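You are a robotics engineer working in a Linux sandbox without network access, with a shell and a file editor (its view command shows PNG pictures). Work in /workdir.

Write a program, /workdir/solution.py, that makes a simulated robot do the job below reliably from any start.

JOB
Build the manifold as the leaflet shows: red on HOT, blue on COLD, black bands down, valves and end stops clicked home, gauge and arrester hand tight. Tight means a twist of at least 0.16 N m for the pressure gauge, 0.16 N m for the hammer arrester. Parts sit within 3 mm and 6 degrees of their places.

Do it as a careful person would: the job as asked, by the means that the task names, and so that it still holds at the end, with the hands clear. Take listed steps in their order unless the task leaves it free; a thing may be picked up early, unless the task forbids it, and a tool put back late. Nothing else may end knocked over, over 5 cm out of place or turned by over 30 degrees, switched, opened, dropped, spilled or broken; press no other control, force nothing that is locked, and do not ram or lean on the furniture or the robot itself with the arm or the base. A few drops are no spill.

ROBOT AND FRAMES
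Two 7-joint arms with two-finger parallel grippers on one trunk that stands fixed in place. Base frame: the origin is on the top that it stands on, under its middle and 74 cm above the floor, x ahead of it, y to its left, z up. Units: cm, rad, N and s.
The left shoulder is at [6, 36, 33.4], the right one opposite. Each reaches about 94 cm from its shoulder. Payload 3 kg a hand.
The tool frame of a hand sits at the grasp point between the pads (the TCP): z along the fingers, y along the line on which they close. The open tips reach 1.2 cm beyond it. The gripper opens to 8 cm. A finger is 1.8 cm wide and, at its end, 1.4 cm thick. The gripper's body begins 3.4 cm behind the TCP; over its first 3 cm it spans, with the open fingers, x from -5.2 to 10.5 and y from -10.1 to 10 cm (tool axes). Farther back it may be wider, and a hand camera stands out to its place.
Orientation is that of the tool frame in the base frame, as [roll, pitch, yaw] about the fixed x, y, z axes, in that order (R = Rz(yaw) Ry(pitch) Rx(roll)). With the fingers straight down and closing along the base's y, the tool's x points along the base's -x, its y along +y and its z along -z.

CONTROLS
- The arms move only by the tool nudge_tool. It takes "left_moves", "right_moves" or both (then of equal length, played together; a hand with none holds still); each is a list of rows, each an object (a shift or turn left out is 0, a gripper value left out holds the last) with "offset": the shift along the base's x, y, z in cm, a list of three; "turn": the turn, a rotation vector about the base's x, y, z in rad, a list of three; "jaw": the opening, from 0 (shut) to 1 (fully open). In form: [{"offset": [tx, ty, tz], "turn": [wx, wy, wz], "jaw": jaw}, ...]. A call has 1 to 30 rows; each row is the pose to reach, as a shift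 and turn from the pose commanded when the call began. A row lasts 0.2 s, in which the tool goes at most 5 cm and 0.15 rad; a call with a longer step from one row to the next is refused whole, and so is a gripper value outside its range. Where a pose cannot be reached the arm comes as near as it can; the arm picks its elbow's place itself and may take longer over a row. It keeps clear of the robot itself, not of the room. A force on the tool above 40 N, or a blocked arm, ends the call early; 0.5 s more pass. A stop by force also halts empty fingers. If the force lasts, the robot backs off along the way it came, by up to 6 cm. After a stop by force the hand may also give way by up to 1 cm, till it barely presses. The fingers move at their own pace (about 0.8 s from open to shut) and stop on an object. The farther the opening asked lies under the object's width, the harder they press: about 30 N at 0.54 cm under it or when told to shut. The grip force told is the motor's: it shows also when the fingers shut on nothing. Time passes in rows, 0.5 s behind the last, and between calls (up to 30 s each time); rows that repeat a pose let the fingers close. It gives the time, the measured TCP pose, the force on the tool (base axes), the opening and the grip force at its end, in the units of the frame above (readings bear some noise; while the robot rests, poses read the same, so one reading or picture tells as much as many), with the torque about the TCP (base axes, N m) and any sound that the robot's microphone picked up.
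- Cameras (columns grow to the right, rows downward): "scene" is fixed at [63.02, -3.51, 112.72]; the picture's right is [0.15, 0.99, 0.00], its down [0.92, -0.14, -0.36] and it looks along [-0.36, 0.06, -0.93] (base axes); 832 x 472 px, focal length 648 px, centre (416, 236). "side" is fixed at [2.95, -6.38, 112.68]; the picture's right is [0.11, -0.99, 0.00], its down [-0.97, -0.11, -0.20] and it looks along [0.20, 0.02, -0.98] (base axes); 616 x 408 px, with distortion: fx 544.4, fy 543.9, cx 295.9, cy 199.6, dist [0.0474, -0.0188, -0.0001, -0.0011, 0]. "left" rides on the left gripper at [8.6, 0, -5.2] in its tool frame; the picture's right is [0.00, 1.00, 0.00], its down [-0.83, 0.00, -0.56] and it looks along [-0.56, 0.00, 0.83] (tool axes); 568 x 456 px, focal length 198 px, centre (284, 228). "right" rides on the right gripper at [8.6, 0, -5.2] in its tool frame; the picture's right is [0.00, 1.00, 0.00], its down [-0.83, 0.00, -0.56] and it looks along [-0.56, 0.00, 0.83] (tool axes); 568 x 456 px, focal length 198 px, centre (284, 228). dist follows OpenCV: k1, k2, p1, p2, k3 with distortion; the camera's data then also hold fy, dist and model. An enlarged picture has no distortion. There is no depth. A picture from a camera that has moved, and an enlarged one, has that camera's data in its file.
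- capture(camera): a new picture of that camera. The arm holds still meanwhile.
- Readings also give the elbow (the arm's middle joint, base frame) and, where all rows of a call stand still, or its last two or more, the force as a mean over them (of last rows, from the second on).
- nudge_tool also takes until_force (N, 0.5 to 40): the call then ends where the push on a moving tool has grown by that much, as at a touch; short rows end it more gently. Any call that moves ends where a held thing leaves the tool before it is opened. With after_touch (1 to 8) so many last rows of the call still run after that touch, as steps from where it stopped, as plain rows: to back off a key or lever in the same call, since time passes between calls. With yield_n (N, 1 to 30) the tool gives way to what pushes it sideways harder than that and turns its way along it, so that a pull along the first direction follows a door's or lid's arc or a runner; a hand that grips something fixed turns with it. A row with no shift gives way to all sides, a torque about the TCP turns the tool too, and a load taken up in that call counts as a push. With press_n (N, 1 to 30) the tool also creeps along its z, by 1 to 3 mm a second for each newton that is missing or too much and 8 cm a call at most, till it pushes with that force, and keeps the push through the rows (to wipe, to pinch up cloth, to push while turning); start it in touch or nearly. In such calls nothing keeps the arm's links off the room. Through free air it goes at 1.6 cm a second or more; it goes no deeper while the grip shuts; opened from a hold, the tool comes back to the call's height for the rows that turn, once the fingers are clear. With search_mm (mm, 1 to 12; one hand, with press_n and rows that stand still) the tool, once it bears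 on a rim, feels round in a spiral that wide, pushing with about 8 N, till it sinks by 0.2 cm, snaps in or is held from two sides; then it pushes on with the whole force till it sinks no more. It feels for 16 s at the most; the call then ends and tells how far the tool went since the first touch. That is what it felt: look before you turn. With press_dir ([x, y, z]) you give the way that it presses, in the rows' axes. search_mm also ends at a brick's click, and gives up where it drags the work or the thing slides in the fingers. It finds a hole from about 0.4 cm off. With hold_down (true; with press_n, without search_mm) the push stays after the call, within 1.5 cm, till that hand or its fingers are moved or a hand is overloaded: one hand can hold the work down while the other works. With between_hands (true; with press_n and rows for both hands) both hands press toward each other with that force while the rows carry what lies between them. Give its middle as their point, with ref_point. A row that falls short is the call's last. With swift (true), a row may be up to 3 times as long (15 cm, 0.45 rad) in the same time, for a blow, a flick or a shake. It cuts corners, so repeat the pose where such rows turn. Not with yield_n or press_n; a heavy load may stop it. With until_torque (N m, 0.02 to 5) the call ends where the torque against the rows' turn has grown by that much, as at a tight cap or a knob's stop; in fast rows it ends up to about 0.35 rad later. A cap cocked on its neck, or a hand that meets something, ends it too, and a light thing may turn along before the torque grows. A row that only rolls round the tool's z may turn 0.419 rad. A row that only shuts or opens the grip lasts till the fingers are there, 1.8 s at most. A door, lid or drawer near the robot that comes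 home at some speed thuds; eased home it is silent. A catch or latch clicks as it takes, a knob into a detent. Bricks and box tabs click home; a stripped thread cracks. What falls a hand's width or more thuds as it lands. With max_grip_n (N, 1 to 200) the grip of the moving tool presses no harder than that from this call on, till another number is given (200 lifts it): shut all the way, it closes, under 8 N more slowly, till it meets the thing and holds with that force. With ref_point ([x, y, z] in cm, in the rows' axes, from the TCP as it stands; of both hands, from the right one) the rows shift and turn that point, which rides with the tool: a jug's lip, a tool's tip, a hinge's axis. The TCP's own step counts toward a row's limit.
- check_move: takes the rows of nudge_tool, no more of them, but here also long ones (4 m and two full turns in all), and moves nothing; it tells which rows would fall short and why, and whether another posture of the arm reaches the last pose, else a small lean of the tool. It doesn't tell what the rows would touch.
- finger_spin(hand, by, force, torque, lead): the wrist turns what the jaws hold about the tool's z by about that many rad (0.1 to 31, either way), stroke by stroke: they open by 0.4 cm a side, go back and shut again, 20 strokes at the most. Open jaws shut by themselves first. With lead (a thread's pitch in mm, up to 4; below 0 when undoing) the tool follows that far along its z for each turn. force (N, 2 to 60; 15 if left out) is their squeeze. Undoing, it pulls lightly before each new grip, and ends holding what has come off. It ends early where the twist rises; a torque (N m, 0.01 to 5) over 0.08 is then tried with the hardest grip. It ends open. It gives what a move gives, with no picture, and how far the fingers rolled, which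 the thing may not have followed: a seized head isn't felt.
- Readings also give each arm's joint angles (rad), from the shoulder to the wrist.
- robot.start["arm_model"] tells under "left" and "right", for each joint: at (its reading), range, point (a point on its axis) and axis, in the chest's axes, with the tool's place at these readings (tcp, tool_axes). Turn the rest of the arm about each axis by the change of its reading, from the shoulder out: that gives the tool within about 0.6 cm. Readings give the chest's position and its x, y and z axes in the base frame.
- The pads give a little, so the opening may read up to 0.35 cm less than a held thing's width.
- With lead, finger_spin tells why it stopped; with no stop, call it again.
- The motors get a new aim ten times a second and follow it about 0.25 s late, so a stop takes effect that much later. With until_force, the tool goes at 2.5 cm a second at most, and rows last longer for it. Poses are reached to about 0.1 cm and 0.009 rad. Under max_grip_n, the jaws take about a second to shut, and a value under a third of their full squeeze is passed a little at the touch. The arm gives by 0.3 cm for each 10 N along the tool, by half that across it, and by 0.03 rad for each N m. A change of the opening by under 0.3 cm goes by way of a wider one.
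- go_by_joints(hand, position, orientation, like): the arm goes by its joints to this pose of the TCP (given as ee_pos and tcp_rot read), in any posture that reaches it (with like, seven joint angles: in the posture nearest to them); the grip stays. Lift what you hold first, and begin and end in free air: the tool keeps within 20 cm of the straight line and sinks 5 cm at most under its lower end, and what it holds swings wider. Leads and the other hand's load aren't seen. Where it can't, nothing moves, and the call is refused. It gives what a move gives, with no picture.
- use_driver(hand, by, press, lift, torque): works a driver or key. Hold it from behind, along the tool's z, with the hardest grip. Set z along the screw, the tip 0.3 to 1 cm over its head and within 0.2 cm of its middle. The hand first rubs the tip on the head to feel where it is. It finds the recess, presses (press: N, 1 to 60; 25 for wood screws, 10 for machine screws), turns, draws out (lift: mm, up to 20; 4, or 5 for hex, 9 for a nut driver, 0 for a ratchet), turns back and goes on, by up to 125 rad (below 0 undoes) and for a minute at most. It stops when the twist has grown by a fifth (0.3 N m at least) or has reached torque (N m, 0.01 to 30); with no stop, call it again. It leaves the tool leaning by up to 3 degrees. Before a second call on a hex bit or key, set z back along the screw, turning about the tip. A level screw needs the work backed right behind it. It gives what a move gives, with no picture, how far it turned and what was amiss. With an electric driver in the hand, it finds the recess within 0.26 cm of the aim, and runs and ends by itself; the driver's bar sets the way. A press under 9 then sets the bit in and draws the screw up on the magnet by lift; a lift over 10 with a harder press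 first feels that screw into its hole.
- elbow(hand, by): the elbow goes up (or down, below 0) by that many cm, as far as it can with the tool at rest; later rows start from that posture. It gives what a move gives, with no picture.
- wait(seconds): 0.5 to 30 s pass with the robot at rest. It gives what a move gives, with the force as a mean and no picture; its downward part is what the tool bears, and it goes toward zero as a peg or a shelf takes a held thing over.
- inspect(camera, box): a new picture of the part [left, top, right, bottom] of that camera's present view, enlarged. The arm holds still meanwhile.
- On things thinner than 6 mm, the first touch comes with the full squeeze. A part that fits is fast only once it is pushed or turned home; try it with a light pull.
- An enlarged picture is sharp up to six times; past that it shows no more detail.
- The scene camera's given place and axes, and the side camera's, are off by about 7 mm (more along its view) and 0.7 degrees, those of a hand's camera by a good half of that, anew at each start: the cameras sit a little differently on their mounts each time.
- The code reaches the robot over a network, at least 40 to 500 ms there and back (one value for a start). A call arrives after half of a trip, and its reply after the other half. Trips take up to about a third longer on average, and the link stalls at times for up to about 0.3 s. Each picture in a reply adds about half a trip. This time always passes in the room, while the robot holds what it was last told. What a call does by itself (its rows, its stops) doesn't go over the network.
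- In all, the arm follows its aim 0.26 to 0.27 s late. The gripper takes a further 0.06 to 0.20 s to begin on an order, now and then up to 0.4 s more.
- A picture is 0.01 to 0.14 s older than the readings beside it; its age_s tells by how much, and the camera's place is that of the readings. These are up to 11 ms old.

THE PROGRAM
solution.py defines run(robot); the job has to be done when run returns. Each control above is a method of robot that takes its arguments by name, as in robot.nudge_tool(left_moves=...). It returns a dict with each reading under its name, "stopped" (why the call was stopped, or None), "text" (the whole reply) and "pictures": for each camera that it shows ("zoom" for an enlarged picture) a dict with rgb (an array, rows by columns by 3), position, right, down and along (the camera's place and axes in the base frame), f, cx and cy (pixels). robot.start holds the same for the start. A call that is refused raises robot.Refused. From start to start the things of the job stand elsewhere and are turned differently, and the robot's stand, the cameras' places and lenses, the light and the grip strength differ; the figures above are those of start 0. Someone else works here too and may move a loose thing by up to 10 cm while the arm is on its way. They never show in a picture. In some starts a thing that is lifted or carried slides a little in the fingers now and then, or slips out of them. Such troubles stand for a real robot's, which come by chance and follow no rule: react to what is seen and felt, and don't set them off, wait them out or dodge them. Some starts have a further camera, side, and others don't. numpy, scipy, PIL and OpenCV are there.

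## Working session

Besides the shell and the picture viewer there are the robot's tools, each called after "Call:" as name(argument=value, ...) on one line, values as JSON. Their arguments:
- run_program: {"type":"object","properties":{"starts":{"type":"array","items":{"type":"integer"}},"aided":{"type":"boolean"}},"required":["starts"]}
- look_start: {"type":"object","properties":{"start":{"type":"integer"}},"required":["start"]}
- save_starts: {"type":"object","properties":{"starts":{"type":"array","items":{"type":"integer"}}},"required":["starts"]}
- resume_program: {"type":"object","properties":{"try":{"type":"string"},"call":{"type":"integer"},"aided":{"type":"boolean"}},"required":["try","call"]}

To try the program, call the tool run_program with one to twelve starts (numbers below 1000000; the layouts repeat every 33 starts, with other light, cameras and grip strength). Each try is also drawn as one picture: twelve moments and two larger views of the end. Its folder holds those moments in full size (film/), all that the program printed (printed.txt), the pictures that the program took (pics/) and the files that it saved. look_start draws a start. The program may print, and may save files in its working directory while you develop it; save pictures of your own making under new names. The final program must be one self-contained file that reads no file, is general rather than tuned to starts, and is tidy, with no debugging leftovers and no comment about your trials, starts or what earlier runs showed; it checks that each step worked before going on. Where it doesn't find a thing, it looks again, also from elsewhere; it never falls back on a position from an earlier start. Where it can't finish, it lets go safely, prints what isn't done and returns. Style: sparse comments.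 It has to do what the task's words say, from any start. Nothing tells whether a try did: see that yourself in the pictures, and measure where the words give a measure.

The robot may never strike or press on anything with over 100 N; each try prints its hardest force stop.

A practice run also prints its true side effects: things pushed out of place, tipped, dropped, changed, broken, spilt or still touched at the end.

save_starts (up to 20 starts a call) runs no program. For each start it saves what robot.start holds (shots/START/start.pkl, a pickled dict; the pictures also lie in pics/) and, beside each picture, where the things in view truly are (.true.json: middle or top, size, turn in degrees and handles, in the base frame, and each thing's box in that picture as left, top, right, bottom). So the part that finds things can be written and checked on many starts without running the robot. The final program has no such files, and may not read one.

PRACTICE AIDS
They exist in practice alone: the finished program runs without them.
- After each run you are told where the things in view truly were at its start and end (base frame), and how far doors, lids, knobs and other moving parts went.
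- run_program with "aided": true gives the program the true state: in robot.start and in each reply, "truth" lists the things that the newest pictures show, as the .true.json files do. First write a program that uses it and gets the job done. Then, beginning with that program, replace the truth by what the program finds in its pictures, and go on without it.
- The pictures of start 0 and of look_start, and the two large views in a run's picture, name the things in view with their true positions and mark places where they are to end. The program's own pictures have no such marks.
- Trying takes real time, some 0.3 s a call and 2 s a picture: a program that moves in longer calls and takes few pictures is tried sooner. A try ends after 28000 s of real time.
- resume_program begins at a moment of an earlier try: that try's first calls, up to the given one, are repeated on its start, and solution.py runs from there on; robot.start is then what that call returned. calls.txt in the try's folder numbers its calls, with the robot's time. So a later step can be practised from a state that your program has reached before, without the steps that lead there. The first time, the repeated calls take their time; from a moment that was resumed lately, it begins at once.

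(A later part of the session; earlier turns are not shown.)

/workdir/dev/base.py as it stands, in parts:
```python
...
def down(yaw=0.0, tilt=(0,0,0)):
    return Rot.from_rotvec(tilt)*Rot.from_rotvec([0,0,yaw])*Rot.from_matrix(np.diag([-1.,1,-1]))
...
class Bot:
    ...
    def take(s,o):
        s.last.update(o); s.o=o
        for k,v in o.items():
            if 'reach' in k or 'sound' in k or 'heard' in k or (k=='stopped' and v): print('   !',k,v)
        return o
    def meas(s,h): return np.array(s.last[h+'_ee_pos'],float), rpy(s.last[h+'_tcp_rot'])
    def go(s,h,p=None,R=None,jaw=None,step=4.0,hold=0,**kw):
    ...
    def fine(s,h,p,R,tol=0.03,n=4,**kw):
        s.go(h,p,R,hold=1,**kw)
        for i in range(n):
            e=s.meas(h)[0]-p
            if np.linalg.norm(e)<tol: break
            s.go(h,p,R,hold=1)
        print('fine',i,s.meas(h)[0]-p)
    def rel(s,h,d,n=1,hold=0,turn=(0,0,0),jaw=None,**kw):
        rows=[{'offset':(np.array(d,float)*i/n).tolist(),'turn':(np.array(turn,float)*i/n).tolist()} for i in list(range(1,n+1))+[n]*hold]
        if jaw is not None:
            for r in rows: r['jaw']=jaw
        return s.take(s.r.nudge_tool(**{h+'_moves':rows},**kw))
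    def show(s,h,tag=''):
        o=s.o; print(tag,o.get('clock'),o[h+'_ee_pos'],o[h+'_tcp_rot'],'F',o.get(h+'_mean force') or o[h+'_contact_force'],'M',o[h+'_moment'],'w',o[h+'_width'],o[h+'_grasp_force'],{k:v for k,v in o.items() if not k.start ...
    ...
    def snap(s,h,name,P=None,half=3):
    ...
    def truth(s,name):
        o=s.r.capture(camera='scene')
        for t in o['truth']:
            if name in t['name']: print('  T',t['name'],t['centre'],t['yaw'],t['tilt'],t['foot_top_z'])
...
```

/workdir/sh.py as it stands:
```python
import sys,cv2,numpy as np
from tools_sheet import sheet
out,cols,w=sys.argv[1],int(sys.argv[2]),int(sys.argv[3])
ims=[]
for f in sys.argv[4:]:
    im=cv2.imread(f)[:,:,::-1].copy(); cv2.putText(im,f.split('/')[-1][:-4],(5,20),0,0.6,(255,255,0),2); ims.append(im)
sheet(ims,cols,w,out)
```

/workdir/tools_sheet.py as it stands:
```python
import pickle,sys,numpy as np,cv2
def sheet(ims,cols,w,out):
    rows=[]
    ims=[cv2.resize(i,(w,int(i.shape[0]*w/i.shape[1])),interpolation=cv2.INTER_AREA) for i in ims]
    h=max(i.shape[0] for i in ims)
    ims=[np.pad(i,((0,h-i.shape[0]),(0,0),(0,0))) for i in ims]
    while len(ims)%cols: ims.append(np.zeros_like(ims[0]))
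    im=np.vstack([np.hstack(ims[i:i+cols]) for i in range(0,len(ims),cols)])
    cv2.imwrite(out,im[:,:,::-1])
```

Call:
run_program(starts=[2], aided=true)

```text
start 2: the program ran to its end; ended at 173 s after 131 calls; force stops 0; side effects: none; picture: runs/014_start2/film.png
truly, at the start (base frame, cm): red riser pipe middle [50.0, -34.5, 4.8], turned -90.0 degrees; blue riser pipe middle [50.0, -27.5, 4.8], turned -90.0 degrees; blue riser pipe middle [50.0, -20.5, 4.8], turned -90.0 degrees; red riser pipe middle [42.5, -34.5, 4.8], turned -90.0 degrees; blue riser pipe middle [42.5, -27.5, 4.8], turned -90.0 degrees; red riser pipe middle [42.5, -20.5, 4.8], turned -90.0 degrees; red stop valve middle [27.1, 40.2, 3.9], turned -124.0 degrees; blue stop valve middle [28.5, 32.0, 3.9], turned -90.0 degrees; blue stop valve middle [28.5, 25.0, 3.9], turned -90.0 degrees; red stop valve middle [35.7, 40.7, 3.9], turned -156.0 degrees; blue stop valve middle [36.0, 32.0, 3.9], turned -90.0 degrees; red stop valve middle [36.0, 25.0, 3.9], turned -90.0 degrees; push-fit end stop middle [27.5, -20.5, 2.2], turned -90.0 degrees; push-fit end stop middle [31.6, -27.9, 2.2], turned -84.0 degrees; push-fit end stop middle [24.2, -33.6, 2.2], turned 24.0 degrees; push-fit end stop middle [36.9, -16.9, 2.2], turned 152.0 degrees
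truly, at the end (base frame, cm): red riser pipe middle [50.0, -34.5, 4.8], turned -90.0 degrees; blue riser pipe middle [50.0, -27.5, 4.8], turned -90.0 degrees; blue riser pipe middle [50.0, -20.5, 4.8], turned -90.0 degrees; red riser pipe middle [42.5, -34.5, 4.8], turned -90.0 degrees; blue riser pipe middle [42.4, -1.4, 15.7], turned -90.0 degrees; red riser pipe middle [42.5, -20.5, 4.8], turned -90.0 degrees; red stop valve middle [27.2, 40.2, 3.9], turned -124.0 degrees; blue stop valve middle [28.5, 32.0, 3.9], turned -90.0 degrees; blue stop valve middle [28.5, 25.0, 3.9], turned -90.0 degrees; red stop valve middle [35.7, 40.7, 3.9], turned -156.0 degrees; blue stop valve middle [41.8, -1.4, 10.7], turned -90.0 degrees; red stop valve middle [36.0, 25.0, 3.9], turned -90.0 degrees; push-fit end stop middle [42.4, -1.4, 19.1], turned -90.0 degrees; push-fit end stop middle [31.6, -27.9, 2.2], turned -84.0 degrees; push-fit end stop middle [24.2, -33.6, 2.2], turned 24.0 degrees; push-fit end stop middle [36.9, -16.9, 2.2], turned 152.0 degrees
-0.002, -3.142] F [0.13, -0.24, -0.47] M [0.0, -0.02, 0.02] w 2.25 32.3 {}
9 153.0 [42.21, -1.41, 19.8] [3.14, -0.002, -3.142] F [0.14, -0.06, -0.48] M [0.01, 0.01, 0.02] w 2.25 32.1 {}
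10 154.5 [42.31, -1.42, 19.71] [3.14, -0.002, -3.142] F [0.01, 0.51, 0.61] M [0.02, 0.01, -0.01] w 2.25 31.9 {}
   ! heard snap
11 155.7 [42.35, -1.44, 19.6] [3.136, 0.0, -3.142] F [-0.32, 0.81, 4.51] M [0.07, -0.02, -0.01] w 2.25 31.7 {'heard': 'snap'}
12 157.0 [42.3, -1.43, 19.6] [3.138, 0.002, -3.142] F [0.38, 0.04, 4.87] M [-0.02, -0.03, 0.02] w 2.25 32.1 {}
13 158.3 [42.4, -1.46, 19.57] [3.136, -0.002, -3.142] F [-1.4, 0.25, 12.41] M [0.03, 0.05, -0.01] w 2.25 32.0 {}
14 159.5 [42.4, -1.43, 19.56] [3.136, 0.0, -3.142] F [-1.07, 0.0, 17.41] M [0.01, 0.09, 0.02] w 2.25 31.7 {}
15 160.8 [42.45, -1.44, 19.55] [3.135, 0.002, 3.141] F [-1.16, 0.11, 22.34] M [0.03, 0.08, 0.01] w 2.25 31.7 {}
16 162.1 [42.58, -1.37, 19.51] [3.136, 0.003, -3.142] F [-1.05, -0.42, 26.74] M [-0.03, 0.08, 0.01] w 2.25 32.3 {}
17 163.3 [42.44, -1.41, 19.08] [3.138, 0.005, -3.142] F [-0.51, -0.74, 21.98] M [-0.04, 0.05, 0.03] w 2.25 32.0 {}
18 164.6 [42.45, -1.43, 19.08] [3.136, 0.005, -3.142] F [-0.49, -0.03, 24.72] M [-0.01, 0.02, 0.02] w 2.25 31.8 {}
19 165.9 [42.49, -1.37, 19.07] [3.138, 0.005, -3.142] F [-1.21, -1.16, 30.22] M [-0.07, 0.11, -0.02] w 2.25 31.9 {}
20 167.2 [42.48, -1.38, 19.07] [3.136, 0.007, 3.142] F [-0.82, -0.78, 34.02] M [-0.04, 0.06, 0.06] w 2.25 31.8 {}
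open 169.7 [42.48, -1.4, 19.14] [3.138, 0.007, 3.142] F [0.02, 0.0, 0.29] M [-0.02, 0.0, 0.02] w 4.01 0.0 {}
  T red riser pipe [50.0, -34.5, 4.8] -90.0 0 [0.9, 8.7]
  T blue riser pipe [50.0, -27.5, 4.8] -90.0 0 [0.9, 8.7]
  T blue riser pipe [50.0, -20.5, 4.8] -90.0 0 [0.9, 8.7]
  T red riser pipe [42.5, -34.5, 4.8] -90.0 0 [0.9, 8.7]
  T blue riser pipe [42.4, -1.4, 15.7] -90.0 0 [11.8, 19.7]
  T red riser pipe [42.5, -20.5, 4.8] -90.0 0 [0.9, 8.7]
  T red stop valve [27.2, 40.2, 3.9] -124.0 0 [0.9, 6.9]
  T blue stop valve [28.5, 32.0, 3.9] -90.0 0 [0.9, 6.9]
  T blue stop valve [28.5, 25.0, 3.9] -90.0 0 [0.9, 6.9]
  T red stop valve [35.7, 40.7, 3.9] -156.0 0 [0.9, 6.9]
  T blue stop valve [41.8, -1.4, 10.7] -90.0 0 [7.7, 13.7]
  T red stop valve [36.0, 25.0, 3.9] -90.0 0 [0.9, 6.9]
  T push-fit end stop [42.4, -1.4, 19.1] -90.0 0 [17.8, 20.4]
  T push-fit end stop [31.6, -27.9, 2.2] -84.0 0 [0.9, 3.4]
  T push-fit end stop [24.2, -33.6, 2.2] 24.0 0 [0.9, 3.4]
  T push-fit end stop [36.9, -16.9, 2.2] 152.0 0 [0.9, 3.4]
```

```bash
cd /workdir; R=$(ls -d runs/*/ | tail -1); grep -v "  T .*\(0.9, \)" $R/printed.txt | sed 's/ {}//; s/, / /g' | cut -c1-170 | head -100
```

```text
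fine 0 [0.03 0.08 0.  ]
fine 0 [ 0.   -0.02  0.02]
grip 7.9 [36.51 31.97 6.37] [-3.14 0.005 -3.141] F [0.09 0.16 -0.02] M [-0.02 -0.02 -0.02] w 2.36 32.1
lift 10.8 [36.5 31.98 18.12] [3.142 0.0 -3.141] F [-0.67 -0.06 -0.3] M [0.0 0.04 0.02] w 2.36 32.1
fine 2 [-0.03  0.   -0.01]
0 18.7 [42.28 -1.52 15.39] [3.142 0.0 -3.141] F [0.29 0.43 -1.24] M [0.03 -0.01 0.01] w 2.36 32.1
1 19.9 [42.28 -1.51 15.23] [3.142 0.0 -3.141] F [0.16 -0.14 -1.39] M [-0.03 0.03 0.0] w 2.36 32.1
2 22.0 [42.24 -1.59 15.04] [3.138 0.002 -3.14] F [0.46 0.23 -0.9] M [0.11 -0.06 -0.01] w 2.36 31.8
3 23.3 [42.31 -1.58 14.88] [-3.141 -0.002 -3.141] F [0.06 0.0 -1.34] M [-0.01 0.02 -0.01] w 2.36 32.1
4 24.5 [42.33 -1.57 14.68] [-3.141 0.0 -3.141] F [-0.11 -0.17 -1.05] M [-0.01 -0.02 -0.04] w 2.36 31.9
5 25.8 [42.33 -1.58 14.53] [-3.141 0.0 -3.141] F [-0.14 -0.01 -1.2] M [-0.01 0.0 -0.03] w 2.36 31.6
6 27.1 [42.28 -1.62 14.31] [3.138 0.0 -3.14] F [0.73 2.77 -0.64] M [0.16 -0.02 -0.03] w 2.36 31.9
7 28.5 [42.25 -1.48 14.03] [-3.142 -0.002 3.142] F [-0.08 0.23 -1.08] M [-0.01 -0.01 -0.01] w 2.36 32.1
8 29.8 [42.27 -1.49 13.92] [-3.142 0.0 3.142] F [0.22 -0.15 -1.04] M [-0.01 -0.03 0.0] w 2.36 32.2
9 31.1 [42.28 -1.51 13.64] [-3.142 0.0 3.142] F [-0.12 -0.17 -1.11] M [-0.04 0.01 0.03] w 2.36 32.0
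10 32.4 [42.35 -1.57 13.39] [-3.142 -0.002 3.142] F [-0.52 0.49 -1.42] M [0.02 0.02 0.01] w 2.36 32.2
11 33.6 [42.35 -1.58 13.26] [-3.142 0.0 3.142] F [-0.45 0.45 -0.83] M [0.0 -0.01 -0.02] w 2.36 32.5
12 34.9 [42.26 -1.57 13.11] [-3.14 0.002 -3.14] F [1.24 0.18 1.94] M [-0.03 -0.04 0.02] w 2.36 32.7
13 36.2 [42.26 -1.57 13.11] [3.141 0.0 -3.142] F [0.0 1.12 5.54] M [0.01 0.0 0.02] w 2.36 32.2
14 37.5 [42.28 -1.57 13.1] [3.141 0.0 -3.142] F [-1.58 2.76 12.25] M [0.08 0.02 0.01] w 2.36 31.8
15 38.7 [42.29 -1.58 13.09] [3.141 0.004 -3.14] F [-0.57 3.33 14.12] M [0.07 0.0 0.03] w 2.36 32.1
16 40.0 [42.33 -1.57 13.08] [3.141 0.002 -3.142] F [-3.33 2.45 18.51] M [0.11 0.06 -0.01] w 2.36 32.2
17 41.3 [42.34 -1.58 13.07] [3.141 0.004 -3.142] F [-2.67 2.99 22.82] M [0.12 0.07 -0.01] w 2.36 32.0
18 42.6 [42.34 -1.57 13.07] [-3.138 0.007 3.141] F [-1.25 2.06 26.2] M [0.13 0.03 0.02] w 2.36 32.4
19 43.8 [42.34 -1.56 13.07] [-3.136 0.007 3.141] F [-2.03 0.45 30.02] M [0.09 0.03 0.04] w 2.36 32.3
20 45.1 [42.36 -1.56 13.06] [-3.136 0.009 3.141] F [-3.33 1.96 34.39] M [0.12 0.1 0.03] w 2.36 32.3
  T blue stop valve [41.8 -1.6 10.6] -90.0 0 [7.6 13.7]
relax 46.6 [42.34 -1.55 13.07] [-3.136 0.01 -3.142] F [3.92 -1.33 16.12] M [-0.02 -0.11 -0.01] w 2.36 31.8
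[0.3 0 0] 47.8 [42.38 -1.56 13.07] [-3.138 0.002 3.14] F [-4.44 -0.66 15.86] M [0.02 0.06 -0.02] w 2.36 32.0
[-0.6 0 0] 49.1 [42.19 -1.46 13.08] [-3.134 0.012 -3.14] F [7.54 -1.14 13.32] M [-0.02 -0.16 -0.04] w 2.36 32.4
[0.3 0.3 0] 50.4 [42.21 -1.42 13.08] [-3.131 0.003 3.14] F [1.3 -5.56 14.24] M [-0.14 0.08 0.0] w 2.36 31.4
[0 -0.6 0] 51.6 [42.23 -1.47 13.07] [3.14 0.0 -3.141] F [-0.71 5.81 17.05] M [0.14 0.1 -0.03] w 2.36 32.1
[0 0.3 0] 52.9 [42.24 -1.49 13.07] [-3.138 0.0 3.14] F [-2.67 0.29 17.82] M [0.04 0.11 -0.04] w 2.36 31.8
[0 0 0.3] 54.2 [42.24 -1.48 13.07] [-3.136 0.002 3.141] F [0.84 -1.87 13.44] M [-0.07 0.03 0.03] w 2.36 31.6
[0 0 -0.3] 55.5 [42.25 -1.48 13.07] [-3.138 0.0 3.14] F [-3.36 0.26 17.98] M [0.01 0.15 -0.03] w 2.36 31.9
twist 56.7 [42.3 -1.48 13.06] [-3.138 0.004 -3.045] F [0.08 0.83 17.83] M [-0.01 0.06 -0.02] w 2.36 31.8
  T blue stop valve [41.8 -1.5 10.6] -84.0 1 [7.6 13.7]
twist 58.2 [42.29 -1.5 13.06] [-3.138 0.002 3.138] F [-0.97 -0.59 17.8] M [-0.02 0.09 -0.03] w 2.36 31.7
open 60.1 [42.25 -1.48 13.05] [-3.14 0.002 3.138] F [-0.24 -0.11 0.31] M [-0.03 0.0 0.0] w 4.0 0.1
  T blue stop valve [41.7 -1.5 10.7] -90.0 0 [7.7 13.7]
fine 0 [-0.05  0.   -0.03]
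fine 2 [-0.01 -0.03  0.01]
grip 73.4 [42.49 -27.52 7.61] [-3.135 0.0 3.141] F [0.06 -0.02 -0.06] M [0.0 -0.03 0.0] w 1.2 31.7
lift 76.5 [42.71 -27.86 22.97] [3.138 -0.004 -3.142] F [-0.48 -0.49 0.32] M [0.02 0.01 -0.02] w 1.2 32.2
fine 2 [-0.02  0.03  0.03]
0 83.4 [42.27 -1.46 20.66] [-3.138 0.005 -3.138] F [0.03 -0.06 0.28] M [-0.03 0.03 0.04] w 1.2 32.0
1 84.7 [42.17 -1.35 20.47] [-3.138 0.005 -3.138] F [0.07 0.15 -0.26] M [0.03 -0.01 0.0] w 1.2 32.0
2 85.9 [42.19 -1.35 20.35] [-3.138 0.005 -3.138] F [-0.38 0.14 0.02] M [0.02 -0.02 0.01] w 1.2 32.1
3 87.2 [42.17 -1.42 20.08] [-3.138 0.005 -3.138] F [0.37 -0.22 -0.4] M [0.02 -0.04 0.03] w 1.2 31.9
4 88.5 [42.17 -1.44 19.81] [-3.138 0.005 -3.138] F [-0.06 -0.06 -0.01] M [0.02 0.0 -0.01] w 1.2 31.9
5 89.8 [42.18 -1.43 19.7] [-3.138 0.005 -3.138] F [0.03 -0.04 0.05] M [0.01 0.0 0.02] w 1.2 32.4
6 91.1 [42.18 -1.34 19.56] [-3.136 0.005 -3.138] F [-0.15 0.19 -0.24] M [-0.01 0.01 0.0] w 1.2 32.1
7 92.3 [42.27 -1.36 19.34] [3.138 0.005 -3.138] F [-0.27 -0.17 0.0] M [-0.06 0.03 0.0] w 1.2 31.8
8 93.6 [42.17 -1.33 19.2] [3.138 0.005 -3.138] F [-0.14 0.07 0.01] M [-0.02 0.02 -0.01] w 1.2 32.2
9 94.9 [42.28 -1.33 18.96] [3.138 0.005 -3.138] F [-0.33 -0.24 0.1] M [-0.03 0.01 -0.03] w 1.2 32.3
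10 96.2 [42.26 -1.3 18.74] [3.138 0.005 -3.138] F [-0.23 -0.41 -0.07] M [-0.02 0.03 0.01] w 1.2 31.7
11 97.4 [42.27 -1.35 18.56] [3.14 0.005 -3.138] F [-0.39 -0.65 1.17] M [-0.07 0.02 0.0] w 1.2 32.4
12 98.7 [42.24 -1.35 18.53] [3.14 0.009 -3.138] F [0.11 -1.74 6.78] M [-0.1 0.01 0.0] w 1.2 32.3
13 100.0 [42.24 -1.33 18.52] [3.137 0.009 -3.138] F [-0.85 -1.73 11.82] M [-0.06 0.02 -0.02] w 1.2 32.0
14 101.3 [42.22 -1.32 18.52] [3.137 0.012 -3.138] F [-0.32 -1.56 14.91] M [-0.09 0.0 -0.02] w 1.2 31.7
15 102.5 [42.27 -1.34 18.51] [3.135 0.01 -3.138] F [-1.65 -0.54 18.04] M [-0.07 0.08 0.0] w 1.2 32.7
16 103.8 [42.25 -1.26 18.49] [3.138 0.012 -3.138] F [-1.23 -2.66 22.9] M [-0.22 0.06 0.0] w 1.2 32.1
17 105.1 [42.23 -1.27 18.48] [3.136 0.016 -3.14] F [-0.75 -2.05 26.63] M [-0.16 -0.04 -0.03] w 1.2 32.2
18 106.3 [42.35 -1.26 18.41] [3.136 0.016 -3.138] F [-1.09 -1.7 28.11] M [-0.18 0.05 0.01] w 1.2 32.1
19 107.6 [42.31 -1.34 18.07] [3.133 0.018 -3.138] F [0.07 -0.88 25.64] M [-0.05 0.02 -0.03] w 1.2 31.9
20 108.9 [42.3 -1.32 17.85] [3.133 0.018 -3.138] F [-0.53 -0.75 27.36] M [-0.11 0.02 0.0] w 1.2 32.3
21 110.2 [42.4 -1.36 17.79] [3.133 0.016 -3.138] F [-0.92 -0.29 28.69] M [-0.06 0.03 -0.03] w 1.2 32.4
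22 111.5 [42.42 -1.41 17.49] [3.131 0.018 -3.14] F [0.0 -0.38 26.84] M [-0.06 -0.01 -0.02] w 1.2 32.7
23 112.7 [42.42 -1.41 17.38] [3.13 0.017 -3.14] F [-0.05 0.14 28.36] M [-0.01 -0.01 -0.02] w 1.2 32.3
open 114.9 [42.44 -1.43 17.41] [3.131 0.017 -3.14] F [-0.09 -0.05 0.25] M [-0.01 -0.02 0.03] w 3.2 0.0
  T blue riser pipe [42.4 -1.4 15.8] -90.0 0 [11.9 19.7]
fine 0 [-0.1   0.11 -0.08]
fine 2 [ 0.    0.03 -0.04]
grip 127.3 [27.5 -20.47 2.65] [3.136 -0.002 3.14] F [-0.03 -0.05 -0.16] M [-0.02 0.0 0.04] w 2.25 31.8
lift 130.6 [27.69 -20.83 24.98] [3.14 -0.002 3.141] F [-0.52 -0.21 0.45] M [0.01 0.03 -0.01] w 2.25 31.6
fine 5 [0.   0.03 0.06]
0 141.6 [42.31 -1.49 21.54] [3.14 -0.002 -3.142] F [-0.02 -0.12 -0.16] M [0.0 0.0 0.03] w 2.25 31.5
1 142.8 [42.29 -1.57 21.36] [3.14 -0.002 -3.142] F [-0.05 -0.34 -0.45] M [-0.02 0.02 0.0] w 2.25 31.9
2 144.1 [42.28 -1.57 21.16] [3.14 -0.002 -3.142] F [0.18 0.09 -0.32] M [0.02 0.0 -0.01] w 2.25 32.5
3 145.4 [42.3 -1.47 21.01] [3.14 -0.002 -3.142] F [-0.03 -0.31 -0.39] M [-0.02 0.02 0.0] w 2.25 32.1
4 146.6 [42.34 -1.48 20.76] [3.14 -0.002 -3.142] F [-0.07 0.11 -0.53] M [0.01 0.01 0.01] w 2.25 32.1
5 147.9 [42.33 -1.46 20.57] [3.14 -0.002 -3.142] F [-0.07 0.0 -0.53] M [0.0 0.01 0.0] w 2.25 31.8
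6 149.2 [42.34 -1.48 20.45] [3.14 -0.002 -3.142] F [0.03 -0.09 -0.47] M [-0.01 0.01 0.0] w 2.25 31.7
7 150.5 [42.34 -1.41 20.25] [3.14 -0.002 -3.142] F [0.02 0.1 -0.31] M [-0.01 -0.01 0.0] w 2.25 32.1
8 151.8 [42.23 -1.39 20.02] [3.14 -0.002 -3.142] F [0.13 -0.24 -0.47] M [0.0 -0.02 0.02] w 2.25 32.3
9 153.0 [42.21 -1.41 19.8] [3.14 -0.002 -3.142] F [0.14 -0.06 -0.48] M [0.01 0.01 0.02] w 2.25 32.1
10 154.5 [42.31 -1.42 19.71] [3.14 -0.002 -3.142] F [0.01 0.51 0.61] M [0.02 0.01 -0.01] w 2.25 31.9
   ! heard snap
11 155.7 [42.35 -1.44 19.6] [3.136 0.0 -3.142] F [-0.32 0.81 4.51] M [0.07 -0.02 -0.01] w 2.25 31.7 {'heard': 'snap'}
12 157.0 [42.3 -1.43 19.6] [3.138 0.002 -3.142] F [0.38 0.04 4.87] M [-0.02 -0.03 0.02] w 2.25 32.1
13 158.3 [42.4 -1.46 19.57] [3.136 -0.002 -3.142] F [-1.4 0.25 12.41] M [0.03 0.05 -0.01] w 2.25 32.0
14 159.5 [42.4 -1.43 19.56] [3.136 0.0 -3.142] F [-1.07 0.0 17.41] M [0.01 0.09 0.02] w 2.25 31.7
15 160.8 [42.45 -1.44 19.55] [3.135 0.002 3.141] F [-1.16 0.11 22.34] M [0.03 0.08 0.01] w 2.25 31.7
16 162.1 [42.58 -1.37 19.51] [3.136 0.003 -3.142] F [-1.05 -0.42 26.74] M [-0.03 0.08 0.01] w 2.25 32.3
17 163.3 [42.44 -1.41 19.08] [3.138 0.005 -3.142] F [-0.51 -0.74 21.98] M [-0.04 0.05 0.03] w 2.25 32.0
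18 164.6 [42.45 -1.43 19.08] [3.136 0.005 -3.142] F [-0.49 -0.03 24.72] M [-0.01 0.02 0.02] w 2.25 31.8
19 165.9 [42.49 -1.37 19.07] [3.138 0.005 -3.142] F [-1.21 -1.16 30.22] M [-0.07 0.11 -0.02] w 2.25 31.9
20 167.2 [42.48 -1.38 19.07] [3.136 0.007 3.142] F [-0.82 -0.78 34.02] M [-0.04 0.06 0.06] w 2.25 31.8
open 169.7 [42.48 -1.4 19.14] [3.138 0.007 3.142] F [0.02 0.0 0.29] M [-0.02 0.0 0.02] w 4.01 0.0
  T blue riser pipe [42.4 -1.4 15.7] -90.0 0 [11.8 19.7]
```

```bash
cd /workdir
cat dev/base.py - > solution.py <<'E'
def run(robot):
    b=Bot(robot); R=down(0)
    def pick(h,x,y,z,j=0.5,up=18):
        b.go(h,[x,y,up],R,jaw=j)
        b.fine(h,[x,y,z+2.5],R,tol=.08,n=1)
        b.fine(h,[x,y,z],R,tol=.06,step=1)
        b.rel(h,[0,0,0],jaw=0); b.show(h,'grip')
        b.rel(h,[0,0,3],n=3)
        b.go(h,[x,y,up],R,hold=2); b.show(h,'lift')
        return b.o[h+'_width']>0.5
    h='left'
    for nm,x,y,z,j,X in(('g',48.98,23.56,5.4,0.85,32.7),('a',50.55,35.52,9.2,0.6,42.3)):
        if not pick(h,x,y,z,j,22): return
        b.snap(h,nm+'0',b.meas(h)[0]-[0,0,2],4.5)
        b.go(h,[X,12.97,22],R)
        b.fine(h,[X,12.97,z-0.9+8.7],R,tol=.05,n=6)
        b.snap(h,nm+'1',[X,13,8.7],2.5)
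        b.rel(h,[0,0,-2],n=16,until_force=4); b.show(h,'touch')
        b.snap(h,nm+'2',[X,13,8.7],2.5)
        for i in range(5):
            o=b.take(robot.finger_spin(hand=h,by=6.28,lead=1.4,torque=0.25)); b.show(h,'spin')
            if o['stopped']: break
        print(o['text'])
        b.snap(h,nm+'3',[X,13,8.7],2.5)
        b.rel(h,[0,0,0],jaw=0); b.show(h,'grip')
        b.rel(h,[0,0,0],turn=[0,0,-0.5],n=16,until_torque=0.22); b.show(h,'twist')
        b.rel(h,[0,0,0],jaw=j); b.rel(h,[0,0,5],n=2); b.go(h,b.meas(h)[0]*[1,1,0]+[0,0,24],R)
    if not pick(h,36.5,32,6.35,up=24): return
    b.go(h,[32.7,-1.5,24],R)
    b.fine(h,[32.7,-1.5,15.6],R,tol=.05,n=6)
    b.rel(h,[0,0,-3.2],n=20,until_force=6); b.show(h,'push')
    b.rel(h,[0,0,-0.5],n=5,until_force=6); b.show(h,'push')
    b.truth('blue stop')
    for i in range(6): b.rel(h,[0,0,0.2],hold=2); b.show(h,'pull')
    b.rel(h,[0,0,-.5],n=5,hold=2); b.show(h,'back')
    b.rel(h,[0,0,0],turn=[0,0,0.1],hold=2); b.show(h,'twist'); b.truth('blue stop')
    b.rel(h,[0,0,0],jaw=.5); b.rel(h,[0,0,10],n=4)
E
```

```text
(no output)
```

Call:
run_program(starts=[2], aided=true)

```text
start 2: the program ran to its end; ended at 387 s after 90 calls; force stops 0; side effects: none; picture: runs/015_start2/film.png
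truly, at the start (base frame, cm): red riser pipe middle [50.0, -34.5, 4.8], turned -90.0 degrees; blue riser pipe middle [50.0, -27.5, 4.8], turned -90.0 degrees; blue riser pipe middle [50.0, -20.5, 4.8], turned -90.0 degrees; red riser pipe middle [42.5, -34.5, 4.8], turned -90.0 degrees; blue riser pipe middle [42.5, -27.5, 4.8], turned -90.0 degrees; red riser pipe middle [42.5, -20.5, 4.8], turned -90.0 degrees; red stop valve middle [27.1, 40.2, 3.9], turned -124.0 degrees; blue stop valve middle [28.5, 32.0, 3.9], turned -90.0 degrees; blue stop valve middle [28.5, 25.0, 3.9], turned -90.0 degrees; red stop valve middle [35.7, 40.7, 3.9], turned -156.0 degrees; blue stop valve middle [36.0, 32.0, 3.9], turned -90.0 degrees; red stop valve middle [36.0, 25.0, 3.9], turned -90.0 degrees; push-fit end stop middle [27.5, -20.5, 2.2], turned -90.0 degrees; push-fit end stop middle [31.6, -27.9, 2.2], turned -84.0 degrees; push-fit end stop middle [24.2, -33.6, 2.2], turned 24.0 degrees; push-fit end stop middle [36.9, -16.9, 2.2], turned 152.0 degrees
truly, at the end (base frame, cm): red riser pipe middle [50.0, -34.5, 4.8], turned -90.0 degrees; blue riser pipe middle [50.0, -27.5, 4.8], turned -90.0 degrees; blue riser pipe middle [50.0, -20.5, 4.8], turned -90.0 degrees; red riser pipe middle [42.5, -34.5, 4.8], turned -90.0 degrees; blue riser pipe middle [42.5, -27.5, 4.8], turned -90.0 degrees; red riser pipe middle [42.5, -20.5, 4.8], turned -90.0 degrees; red stop valve middle [27.2, 40.2, 3.9], turned -124.0 degrees; blue stop valve middle [28.5, 32.0, 3.9], turned -90.0 degrees; blue stop valve middle [28.5, 25.0, 3.9], turned -90.0 degrees; red stop valve middle [35.7, 40.7, 3.9], turned -156.0 degrees; blue stop valve middle [32.1, -1.5, 12.2], turned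 -85.0 degrees; red stop valve middle [36.0, 25.0, 3.9], turned -90.0 degrees; push-fit end stop middle [27.5, -20.5, 2.2], turned -90.0 degrees; push-fit end stop middle [31.6, -27.9, 2.2], turned -84.0 degrees; push-fit end stop middle [24.2, -33.6, 2.2], turned 24.0 degrees; push-fit end stop middle [36.9, -16.9, 2.2], turned 152.0 degrees
 336.1 [42.17, 12.97, 15.75] [3.138, 0.007, 0.37] F [-0.05, 0.04, 0.16] M [0.0, -0.01, -0.02] w 2.68 31.9 {}
   ! stopped stopped in row 2 (left hand): the torque grew by the amount asked; the commanded pose is now the measured one
twist 337.2 [42.17, 12.97, 15.75] [3.14, 0.007, 0.363] F [-0.1, -0.2, -0.6] M [0.02, -0.02, -0.08] w 2.68 32.5 {}
fine 0 [ 0.   -0.1  -0.07]
fine 3 [-0.03 -0.04 -0.03]
grip 355.2 [36.48, 31.96, 6.35] [3.14, 0.001, -3.14] F [-0.15, 0.24, 1.67] M [-0.1, 0.05, -0.03] w 2.37 31.9 {}
lift 358.4 [36.58, 32.08, 23.59] [3.14, 0.001, -3.14] F [-0.06, 0.29, -0.67] M [-0.03, -0.01, 0.02] w 2.37 31.8 {}
fine 5 [ 0.02 -0.02  0.09]
   ! stopped stopped in row 9 (left hand): the force on the tool changed by as much as was asked; the commanded pose now lies on the row's line, as far along as the tool got
push 371.4 [32.64, -1.41, 14.5] [3.135, -0.003, 3.136] F [0.8, -0.2, -2.9] M [-0.02, 0.0, 0.01] w 2.37 32.1 {}
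   ! stopped stopped in row 4 (left hand): the force on the tool changed by as much as was asked; the commanded pose now lies on the row's line, as far along as the tool got
push 372.8 [32.65, -1.42, 14.52] [3.133, -0.003, 3.136] F [-0.1, 0.1, 1.2] M [0.03, -0.01, 0.02] w 2.37 31.6 {}
  T blue stop valve [28.5, 32.0, 3.9] -90.0 0 [0.9, 6.9]
  T blue stop valve [28.5, 25.0, 3.9] -90.0 0 [0.9, 6.9]
  T blue stop valve [32.1, -1.4, 12.1] -90.0 1 [9.1, 15.1]
pull 374.2 [32.63, -1.45, 14.79] [3.14, -0.003, 3.136] F [-0.16, 1.55, -1.37] M [0.09, -0.02, 0.01] w 2.37 32.0 {}
pull 375.5 [32.55, -1.4, 14.91] [-3.142, -0.003, 3.136] F [0.11, 0.31, -1.1] M [-0.02, -0.01, -0.02] w 2.37 32.4 {}
pull 376.8 [32.54, -1.52, 15.14] [-3.142, -0.003, 3.136] F [-0.23, 0.69, -1.05] M [0.03, -0.03, -0.03] w 2.37 32.3 {}
pull 378.0 [32.55, -1.49, 15.3] [-3.142, -0.003, 3.136] F [-0.16, 0.13, -1.09] M [0.01, 0.01, -0.01] w 2.37 31.5 {}
pull 379.3 [32.63, -1.5, 15.56] [-3.142, -0.003, 3.136] F [-0.22, 0.06, -1.05] M [-0.01, -0.01, -0.01] w 2.37 32.0 {}
pull 380.6 [32.62, -1.44, 15.73] [-3.142, -0.003, 3.136] F [0.13, 0.14, -1.28] M [0.01, -0.04, 0.01] w 2.37 32.1 {}
back 382.7 [32.65, -1.54, 15.15] [3.14, -0.003, 3.136] F [-0.14, 0.18, -0.64] M [0.04, 0.0, -0.04] w 2.37 31.6 {}
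twist 383.9 [32.65, -1.53, 15.15] [3.14, -0.004, -3.047] F [0.15, 0.06, -0.51] M [0.01, -0.02, 0.01] w 2.37 32.2 {}
  T blue stop valve [28.5, 32.0, 3.9] -90.0 0 [0.9, 6.9]
  T blue stop valve [28.5, 25.0, 3.9] -90.0 0 [0.9, 6.9]
  T blue stop valve [32.1, -1.6, 12.7] -85.0 1 [9.7, 15.7]
```

```bash
cd /workdir; R=$(ls -d runs/*/ | tail -1); grep -v "  T .*\(0.9, \)" $R/printed.txt | grep -v '^right_\|^chest\|^left_' | sed 's/ {}//; s/, / /g' | cut -c1-330 | head -100; python3 sh.py v/a.png 4 440 $R/g?.png $R/a?.png
```

```text
fine 0 [ 0.08 -0.02 -0.11]
fine 0 [ 0.02 -0.02  0.02]
grip 7.9 [48.99 23.54 5.44] [3.133 -0.002 -3.141] F [-0.11 0.12 0.1] M [0.0 -0.01 -0.02] w 4.79 32.1
lift 11.0 [48.99 23.67 22.1] [3.142 -0.003 -3.141] F [-0.56 0.0 0.17] M [0.0 0.04 0.02] w 4.79 32.1
fine 2 [0.   0.01 0.01]
   ! stopped stopped in row 9 (left hand): the force on the tool changed by as much as was asked; the commanded pose now lies on the row's line as far along as the tool got
touch 19.4 [32.6 12.89 12.23] [-3.138 0.005 3.137] F [-0.6 -0.1 -1.9] M [0.02 -0.01 0.0] w 4.79 32.5
spin 39.9 [32.61 12.92 12.17] [3.136 0.0 -0.002] F [0.14 -0.13 -0.07] M [0.01 0.02 0.02] w 7.3 0.1 {'fingers rolled': 6.283 'strokes': 3}
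spin 71.1 [32.55 12.91 11.99] [3.14 0.007 -0.002] F [-0.09 0.07 -0.17] M [0.0 0.01 -0.04] w 7.3 0.1 {'fingers rolled': 6.283 'strokes': 3}
spin 102.4 [32.43 12.83 11.8] [-3.14 0.014 0.003] F [0.66 0.19 -0.05] M [-0.02 0.01 0.02] w 7.3 0.0 {'fingers rolled': 6.283 'strokes': 3}
spin 133.8 [32.54 12.91 11.7] [-3.133 0.012 -0.003] F [-0.14 0.07 -0.02] M [-0.01 0.01 -0.01] w 7.3 0.0 {'fingers rolled': 6.283 'strokes': 3}
   ! stopped the twist at the wrist rose to the torque asked for
spin 160.8 [32.59 13.0 11.6] [-3.136 -0.016 1.7] F [-0.04 0.24 -0.09] M [0.0 0.0 -0.01] w 7.25 0.0 {'fingers rolled': 2.251 'strokes': 3}
clock: 160.8
fingers rolled: 2.251
strokes: 3
stopped: the twist at the wrist rose to the torque asked for
grip 162.9 [32.59 13.0 11.6] [-3.136 -0.016 1.7] F [-0.04 0.01 0.11] M [-0.02 0.02 -0.02] w 4.97 31.7
   ! stopped stopped in row 2 (left hand): the torque grew by the amount asked; the commanded pose is now the measured one
twist 163.9 [32.59 13.0 11.6] [-3.136 -0.016 1.686] F [0.9 -0.2 0.3] M [0.0 -0.03 -0.25] w 4.97 31.8
fine 0 [0.01 0.01 0.01]
fine 2 [ 0.02  0.04 -0.04]
grip 179.1 [50.56 35.57 9.16] [-3.14 -0.007 -3.139] F [-0.08 0.01 0.01] M [0.01 0.03 -0.01] w 2.69 32.3
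lift 182.1 [50.76 35.57 21.96] [-3.14 0.005 3.137] F [-0.05 -0.26 -0.42] M [0.01 0.03 0.02] w 2.69 31.4
fine 5 [ 0.04 -0.07 -0.06]
   ! stopped stopped in row 6 (left hand): the force on the tool changed by as much as was asked; the commanded pose now lies on the row's line as far along as the tool got
touch 194.1 [42.29 12.87 16.43] [3.138 -0.007 -3.14] F [-0.8 0.3 0.1] M [0.04 -0.03 0.02] w 2.69 32.3
spin 214.6 [42.03 12.97 16.38] [-3.138 -0.003 0.004] F [-0.32 0.18 0.1] M [0.02 -0.03 0.01] w 4.2 0.0 {'fingers rolled': 6.283 'strokes': 3}
spin 243.6 [42.17 12.97 16.2] [3.14 -0.009 0.002] F [0.11 0.1 0.28] M [-0.01 0.01 -0.01] w 4.19 0.1 {'fingers rolled': 6.283 'strokes': 3}
spin 272.7 [42.15 12.98 16.11] [3.135 -0.004 -0.004] F [-0.07 0.19 -0.06] M [-0.01 -0.02 -0.02] w 4.19 0.1 {'fingers rolled': 6.283 'strokes': 3}
spin 301.6 [42.13 12.97 15.93] [3.131 0.002 0.003] F [0.07 0.19 -0.12] M [-0.01 0.02 0.02] w 4.19 0.0 {'fingers rolled': 6.283 'strokes': 3}
   ! stopped the twist at the wrist rose to the torque asked for
spin 334.8 [42.17 12.97 15.75] [3.138 0.007 0.37] F [-0.17 0.11 0.09] M [0.02 -0.01 0.01] w 4.16 0.0 {'fingers rolled': 2.985 'strokes': 4}
clock: 334.8
fingers rolled: 2.985
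strokes: 4
stopped: the twist at the wrist rose to the torque asked for
grip 336.1 [42.17 12.97 15.75] [3.138 0.007 0.37] F [-0.05 0.04 0.16] M [0.0 -0.01 -0.02] w 2.68 31.9
   ! stopped stopped in row 2 (left hand): the torque grew by the amount asked; the commanded pose is now the measured one
twist 337.2 [42.17 12.97 15.75] [3.14 0.007 0.363] F [-0.1 -0.2 -0.6] M [0.02 -0.02 -0.08] w 2.68 32.5
fine 0 [ 0.   -0.1  -0.07]
fine 3 [-0.03 -0.04 -0.03]
grip 355.2 [36.48 31.96 6.35] [3.14 0.001 -3.14] F [-0.15 0.24 1.67] M [-0.1 0.05 -0.03] w 2.37 31.9
lift 358.4 [36.58 32.08 23.59] [3.14 0.001 -3.14] F [-0.06 0.29 -0.67] M [-0.03 -0.01 0.02] w 2.37 31.8
fine 5 [ 0.02 -0.02  0.09]
   ! stopped stopped in row 9 (left hand): the force on the tool changed by as much as was asked; the commanded pose now lies on the row's line as far along as the tool got
push 371.4 [32.64 -1.41 14.5] [3.135 -0.003 3.136] F [0.8 -0.2 -2.9] M [-0.02 0.0 0.01] w 2.37 32.1
   ! stopped stopped in row 4 (left hand): the force on the tool changed by as much as was asked; the commanded pose now lies on the row's line as far along as the tool got
push 372.8 [32.65 -1.42 14.52] [3.133 -0.003 3.136] F [-0.1 0.1 1.2] M [0.03 -0.01 0.02] w 2.37 31.6
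  T blue stop valve [32.1 -1.4 12.1] -90.0 1 [9.1 15.1]
pull 374.2 [32.63 -1.45 14.79] [3.14 -0.003 3.136] F [-0.16 1.55 -1.37] M [0.09 -0.02 0.01] w 2.37 32.0
pull 375.5 [32.55 -1.4 14.91] [-3.142 -0.003 3.136] F [0.11 0.31 -1.1] M [-0.02 -0.01 -0.02] w 2.37 32.4
pull 376.8 [32.54 -1.52 15.14] [-3.142 -0.003 3.136] F [-0.23 0.69 -1.05] M [0.03 -0.03 -0.03] w 2.37 32.3
pull 378.0 [32.55 -1.49 15.3] [-3.142 -0.003 3.136] F [-0.16 0.13 -1.09] M [0.01 0.01 -0.01] w 2.37 31.5
pull 379.3 [32.63 -1.5 15.56] [-3.142 -0.003 3.136] F [-0.22 0.06 -1.05] M [-0.01 -0.01 -0.01] w 2.37 32.0
pull 380.6 [32.62 -1.44 15.73] [-3.142 -0.003 3.136] F [0.13 0.14 -1.28] M [0.01 -0.04 0.01] w 2.37 32.1
back 382.7 [32.65 -1.54 15.15] [3.14 -0.003 3.136] F [-0.14 0.18 -0.64] M [0.04 0.0 -0.04] w 2.37 31.6
twist 383.9 [32.65 -1.53 15.15] [3.14 -0.004 -3.047] F [0.15 0.06 -0.51] M [0.01 -0.02 0.01] w 2.37 32.2
  T blue stop valve [32.1 -1.6 12.7] -85.0 1 [9.7 15.7]
```

View /workdir/v/a.png

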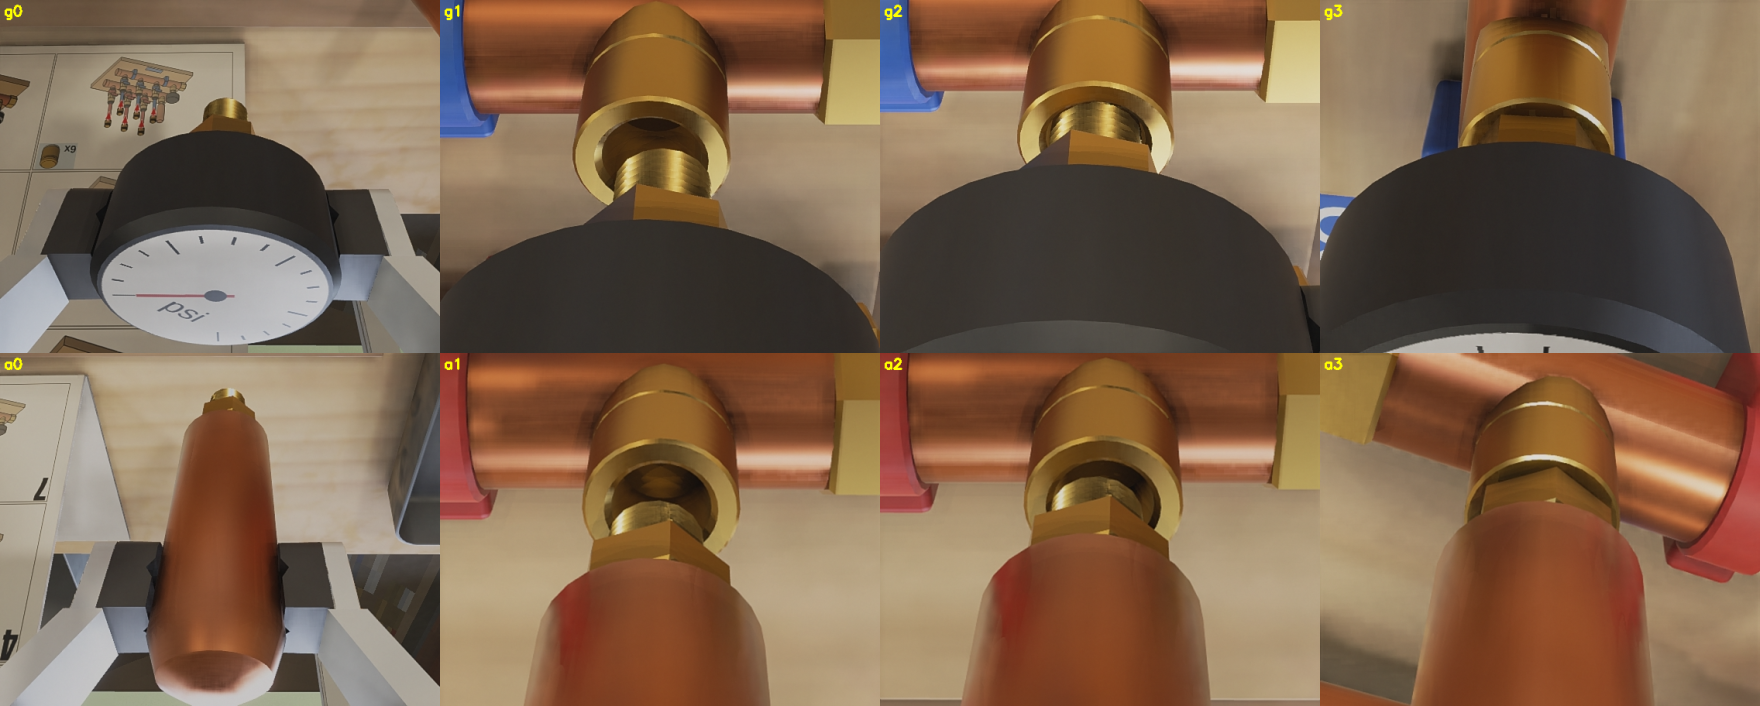

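```bash
cd /workdir
cat dev/base.py - > solution.py <<'E'
def run(robot):
    b=Bot(robot); R=down(0)
    def pick(h,x,y,z,j=0.5,up=18):
        b.go(h,[x,y,up],R,jaw=j)
        b.go(h,[x,y,z+2.5],R)
        b.fine(h,[x,y,z],R,tol=.06,step=1)
        b.rel(h,[0,0,0],jaw=0)
        b.rel(h,[0,0,3],n=3)
        b.go(h,[x,y,up],R,hold=2); b.show(h,'lift')
        return b.o[h+'_width']>0.5
    def curve(h,st=0.2):
        for i in range(24):
            F=np.array(b.o.get(h+'_mean force',[0,0,0]))
            b.rel(h,[np.clip(F[0]*0.015,-.1,.1),np.clip(F[1]*0.015,-.1,.1),-st],hold=2); b.show(h,i)
            if b.o[h+'_contact_force'][2]>30 or b.o['stopped'] or 'heard' in b.o: break
    h='left'
    if not pick(h,36.5,32,6.35): return
    b.go(h,[32.7,-1.5,18],R)
    b.fine(h,[32.7,-1.5,15.2],R,tol=.04,n=8)
    curve(h)
    b.truth('blue stop')
    for i in range(6): b.rel(h,[0,0,0.2],hold=2); b.show(h,'pull')
    b.rel(h,[0,0,-.3],n=5,hold=2); b.show(h,'back')
    b.rel(h,[0,0,0],turn=[0,0,0.1],hold=2); b.show(h,'twist'); b.truth('blue stop')
    b.rel(h,[0,0,0],jaw=.5); b.rel(h,[0,0,6],n=4); b.truth('blue stop')
    if not pick(h,36.5,25,6.35): return
    b.go(h,[42.3,-1.5,20],R)
    b.fine(h,[42.4,-1.4,15.4],R,tol=.04,n=8)
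    b.rel(h,[0,0,0],hold=29,press_n=15,yield_n=1.5); b.show(h,'press')
    b.rel(h,[0,0,0],jaw=.5); b.rel(h,[0,0,6],n=4); b.truth('red stop')
E
```

```text
(no output)
```

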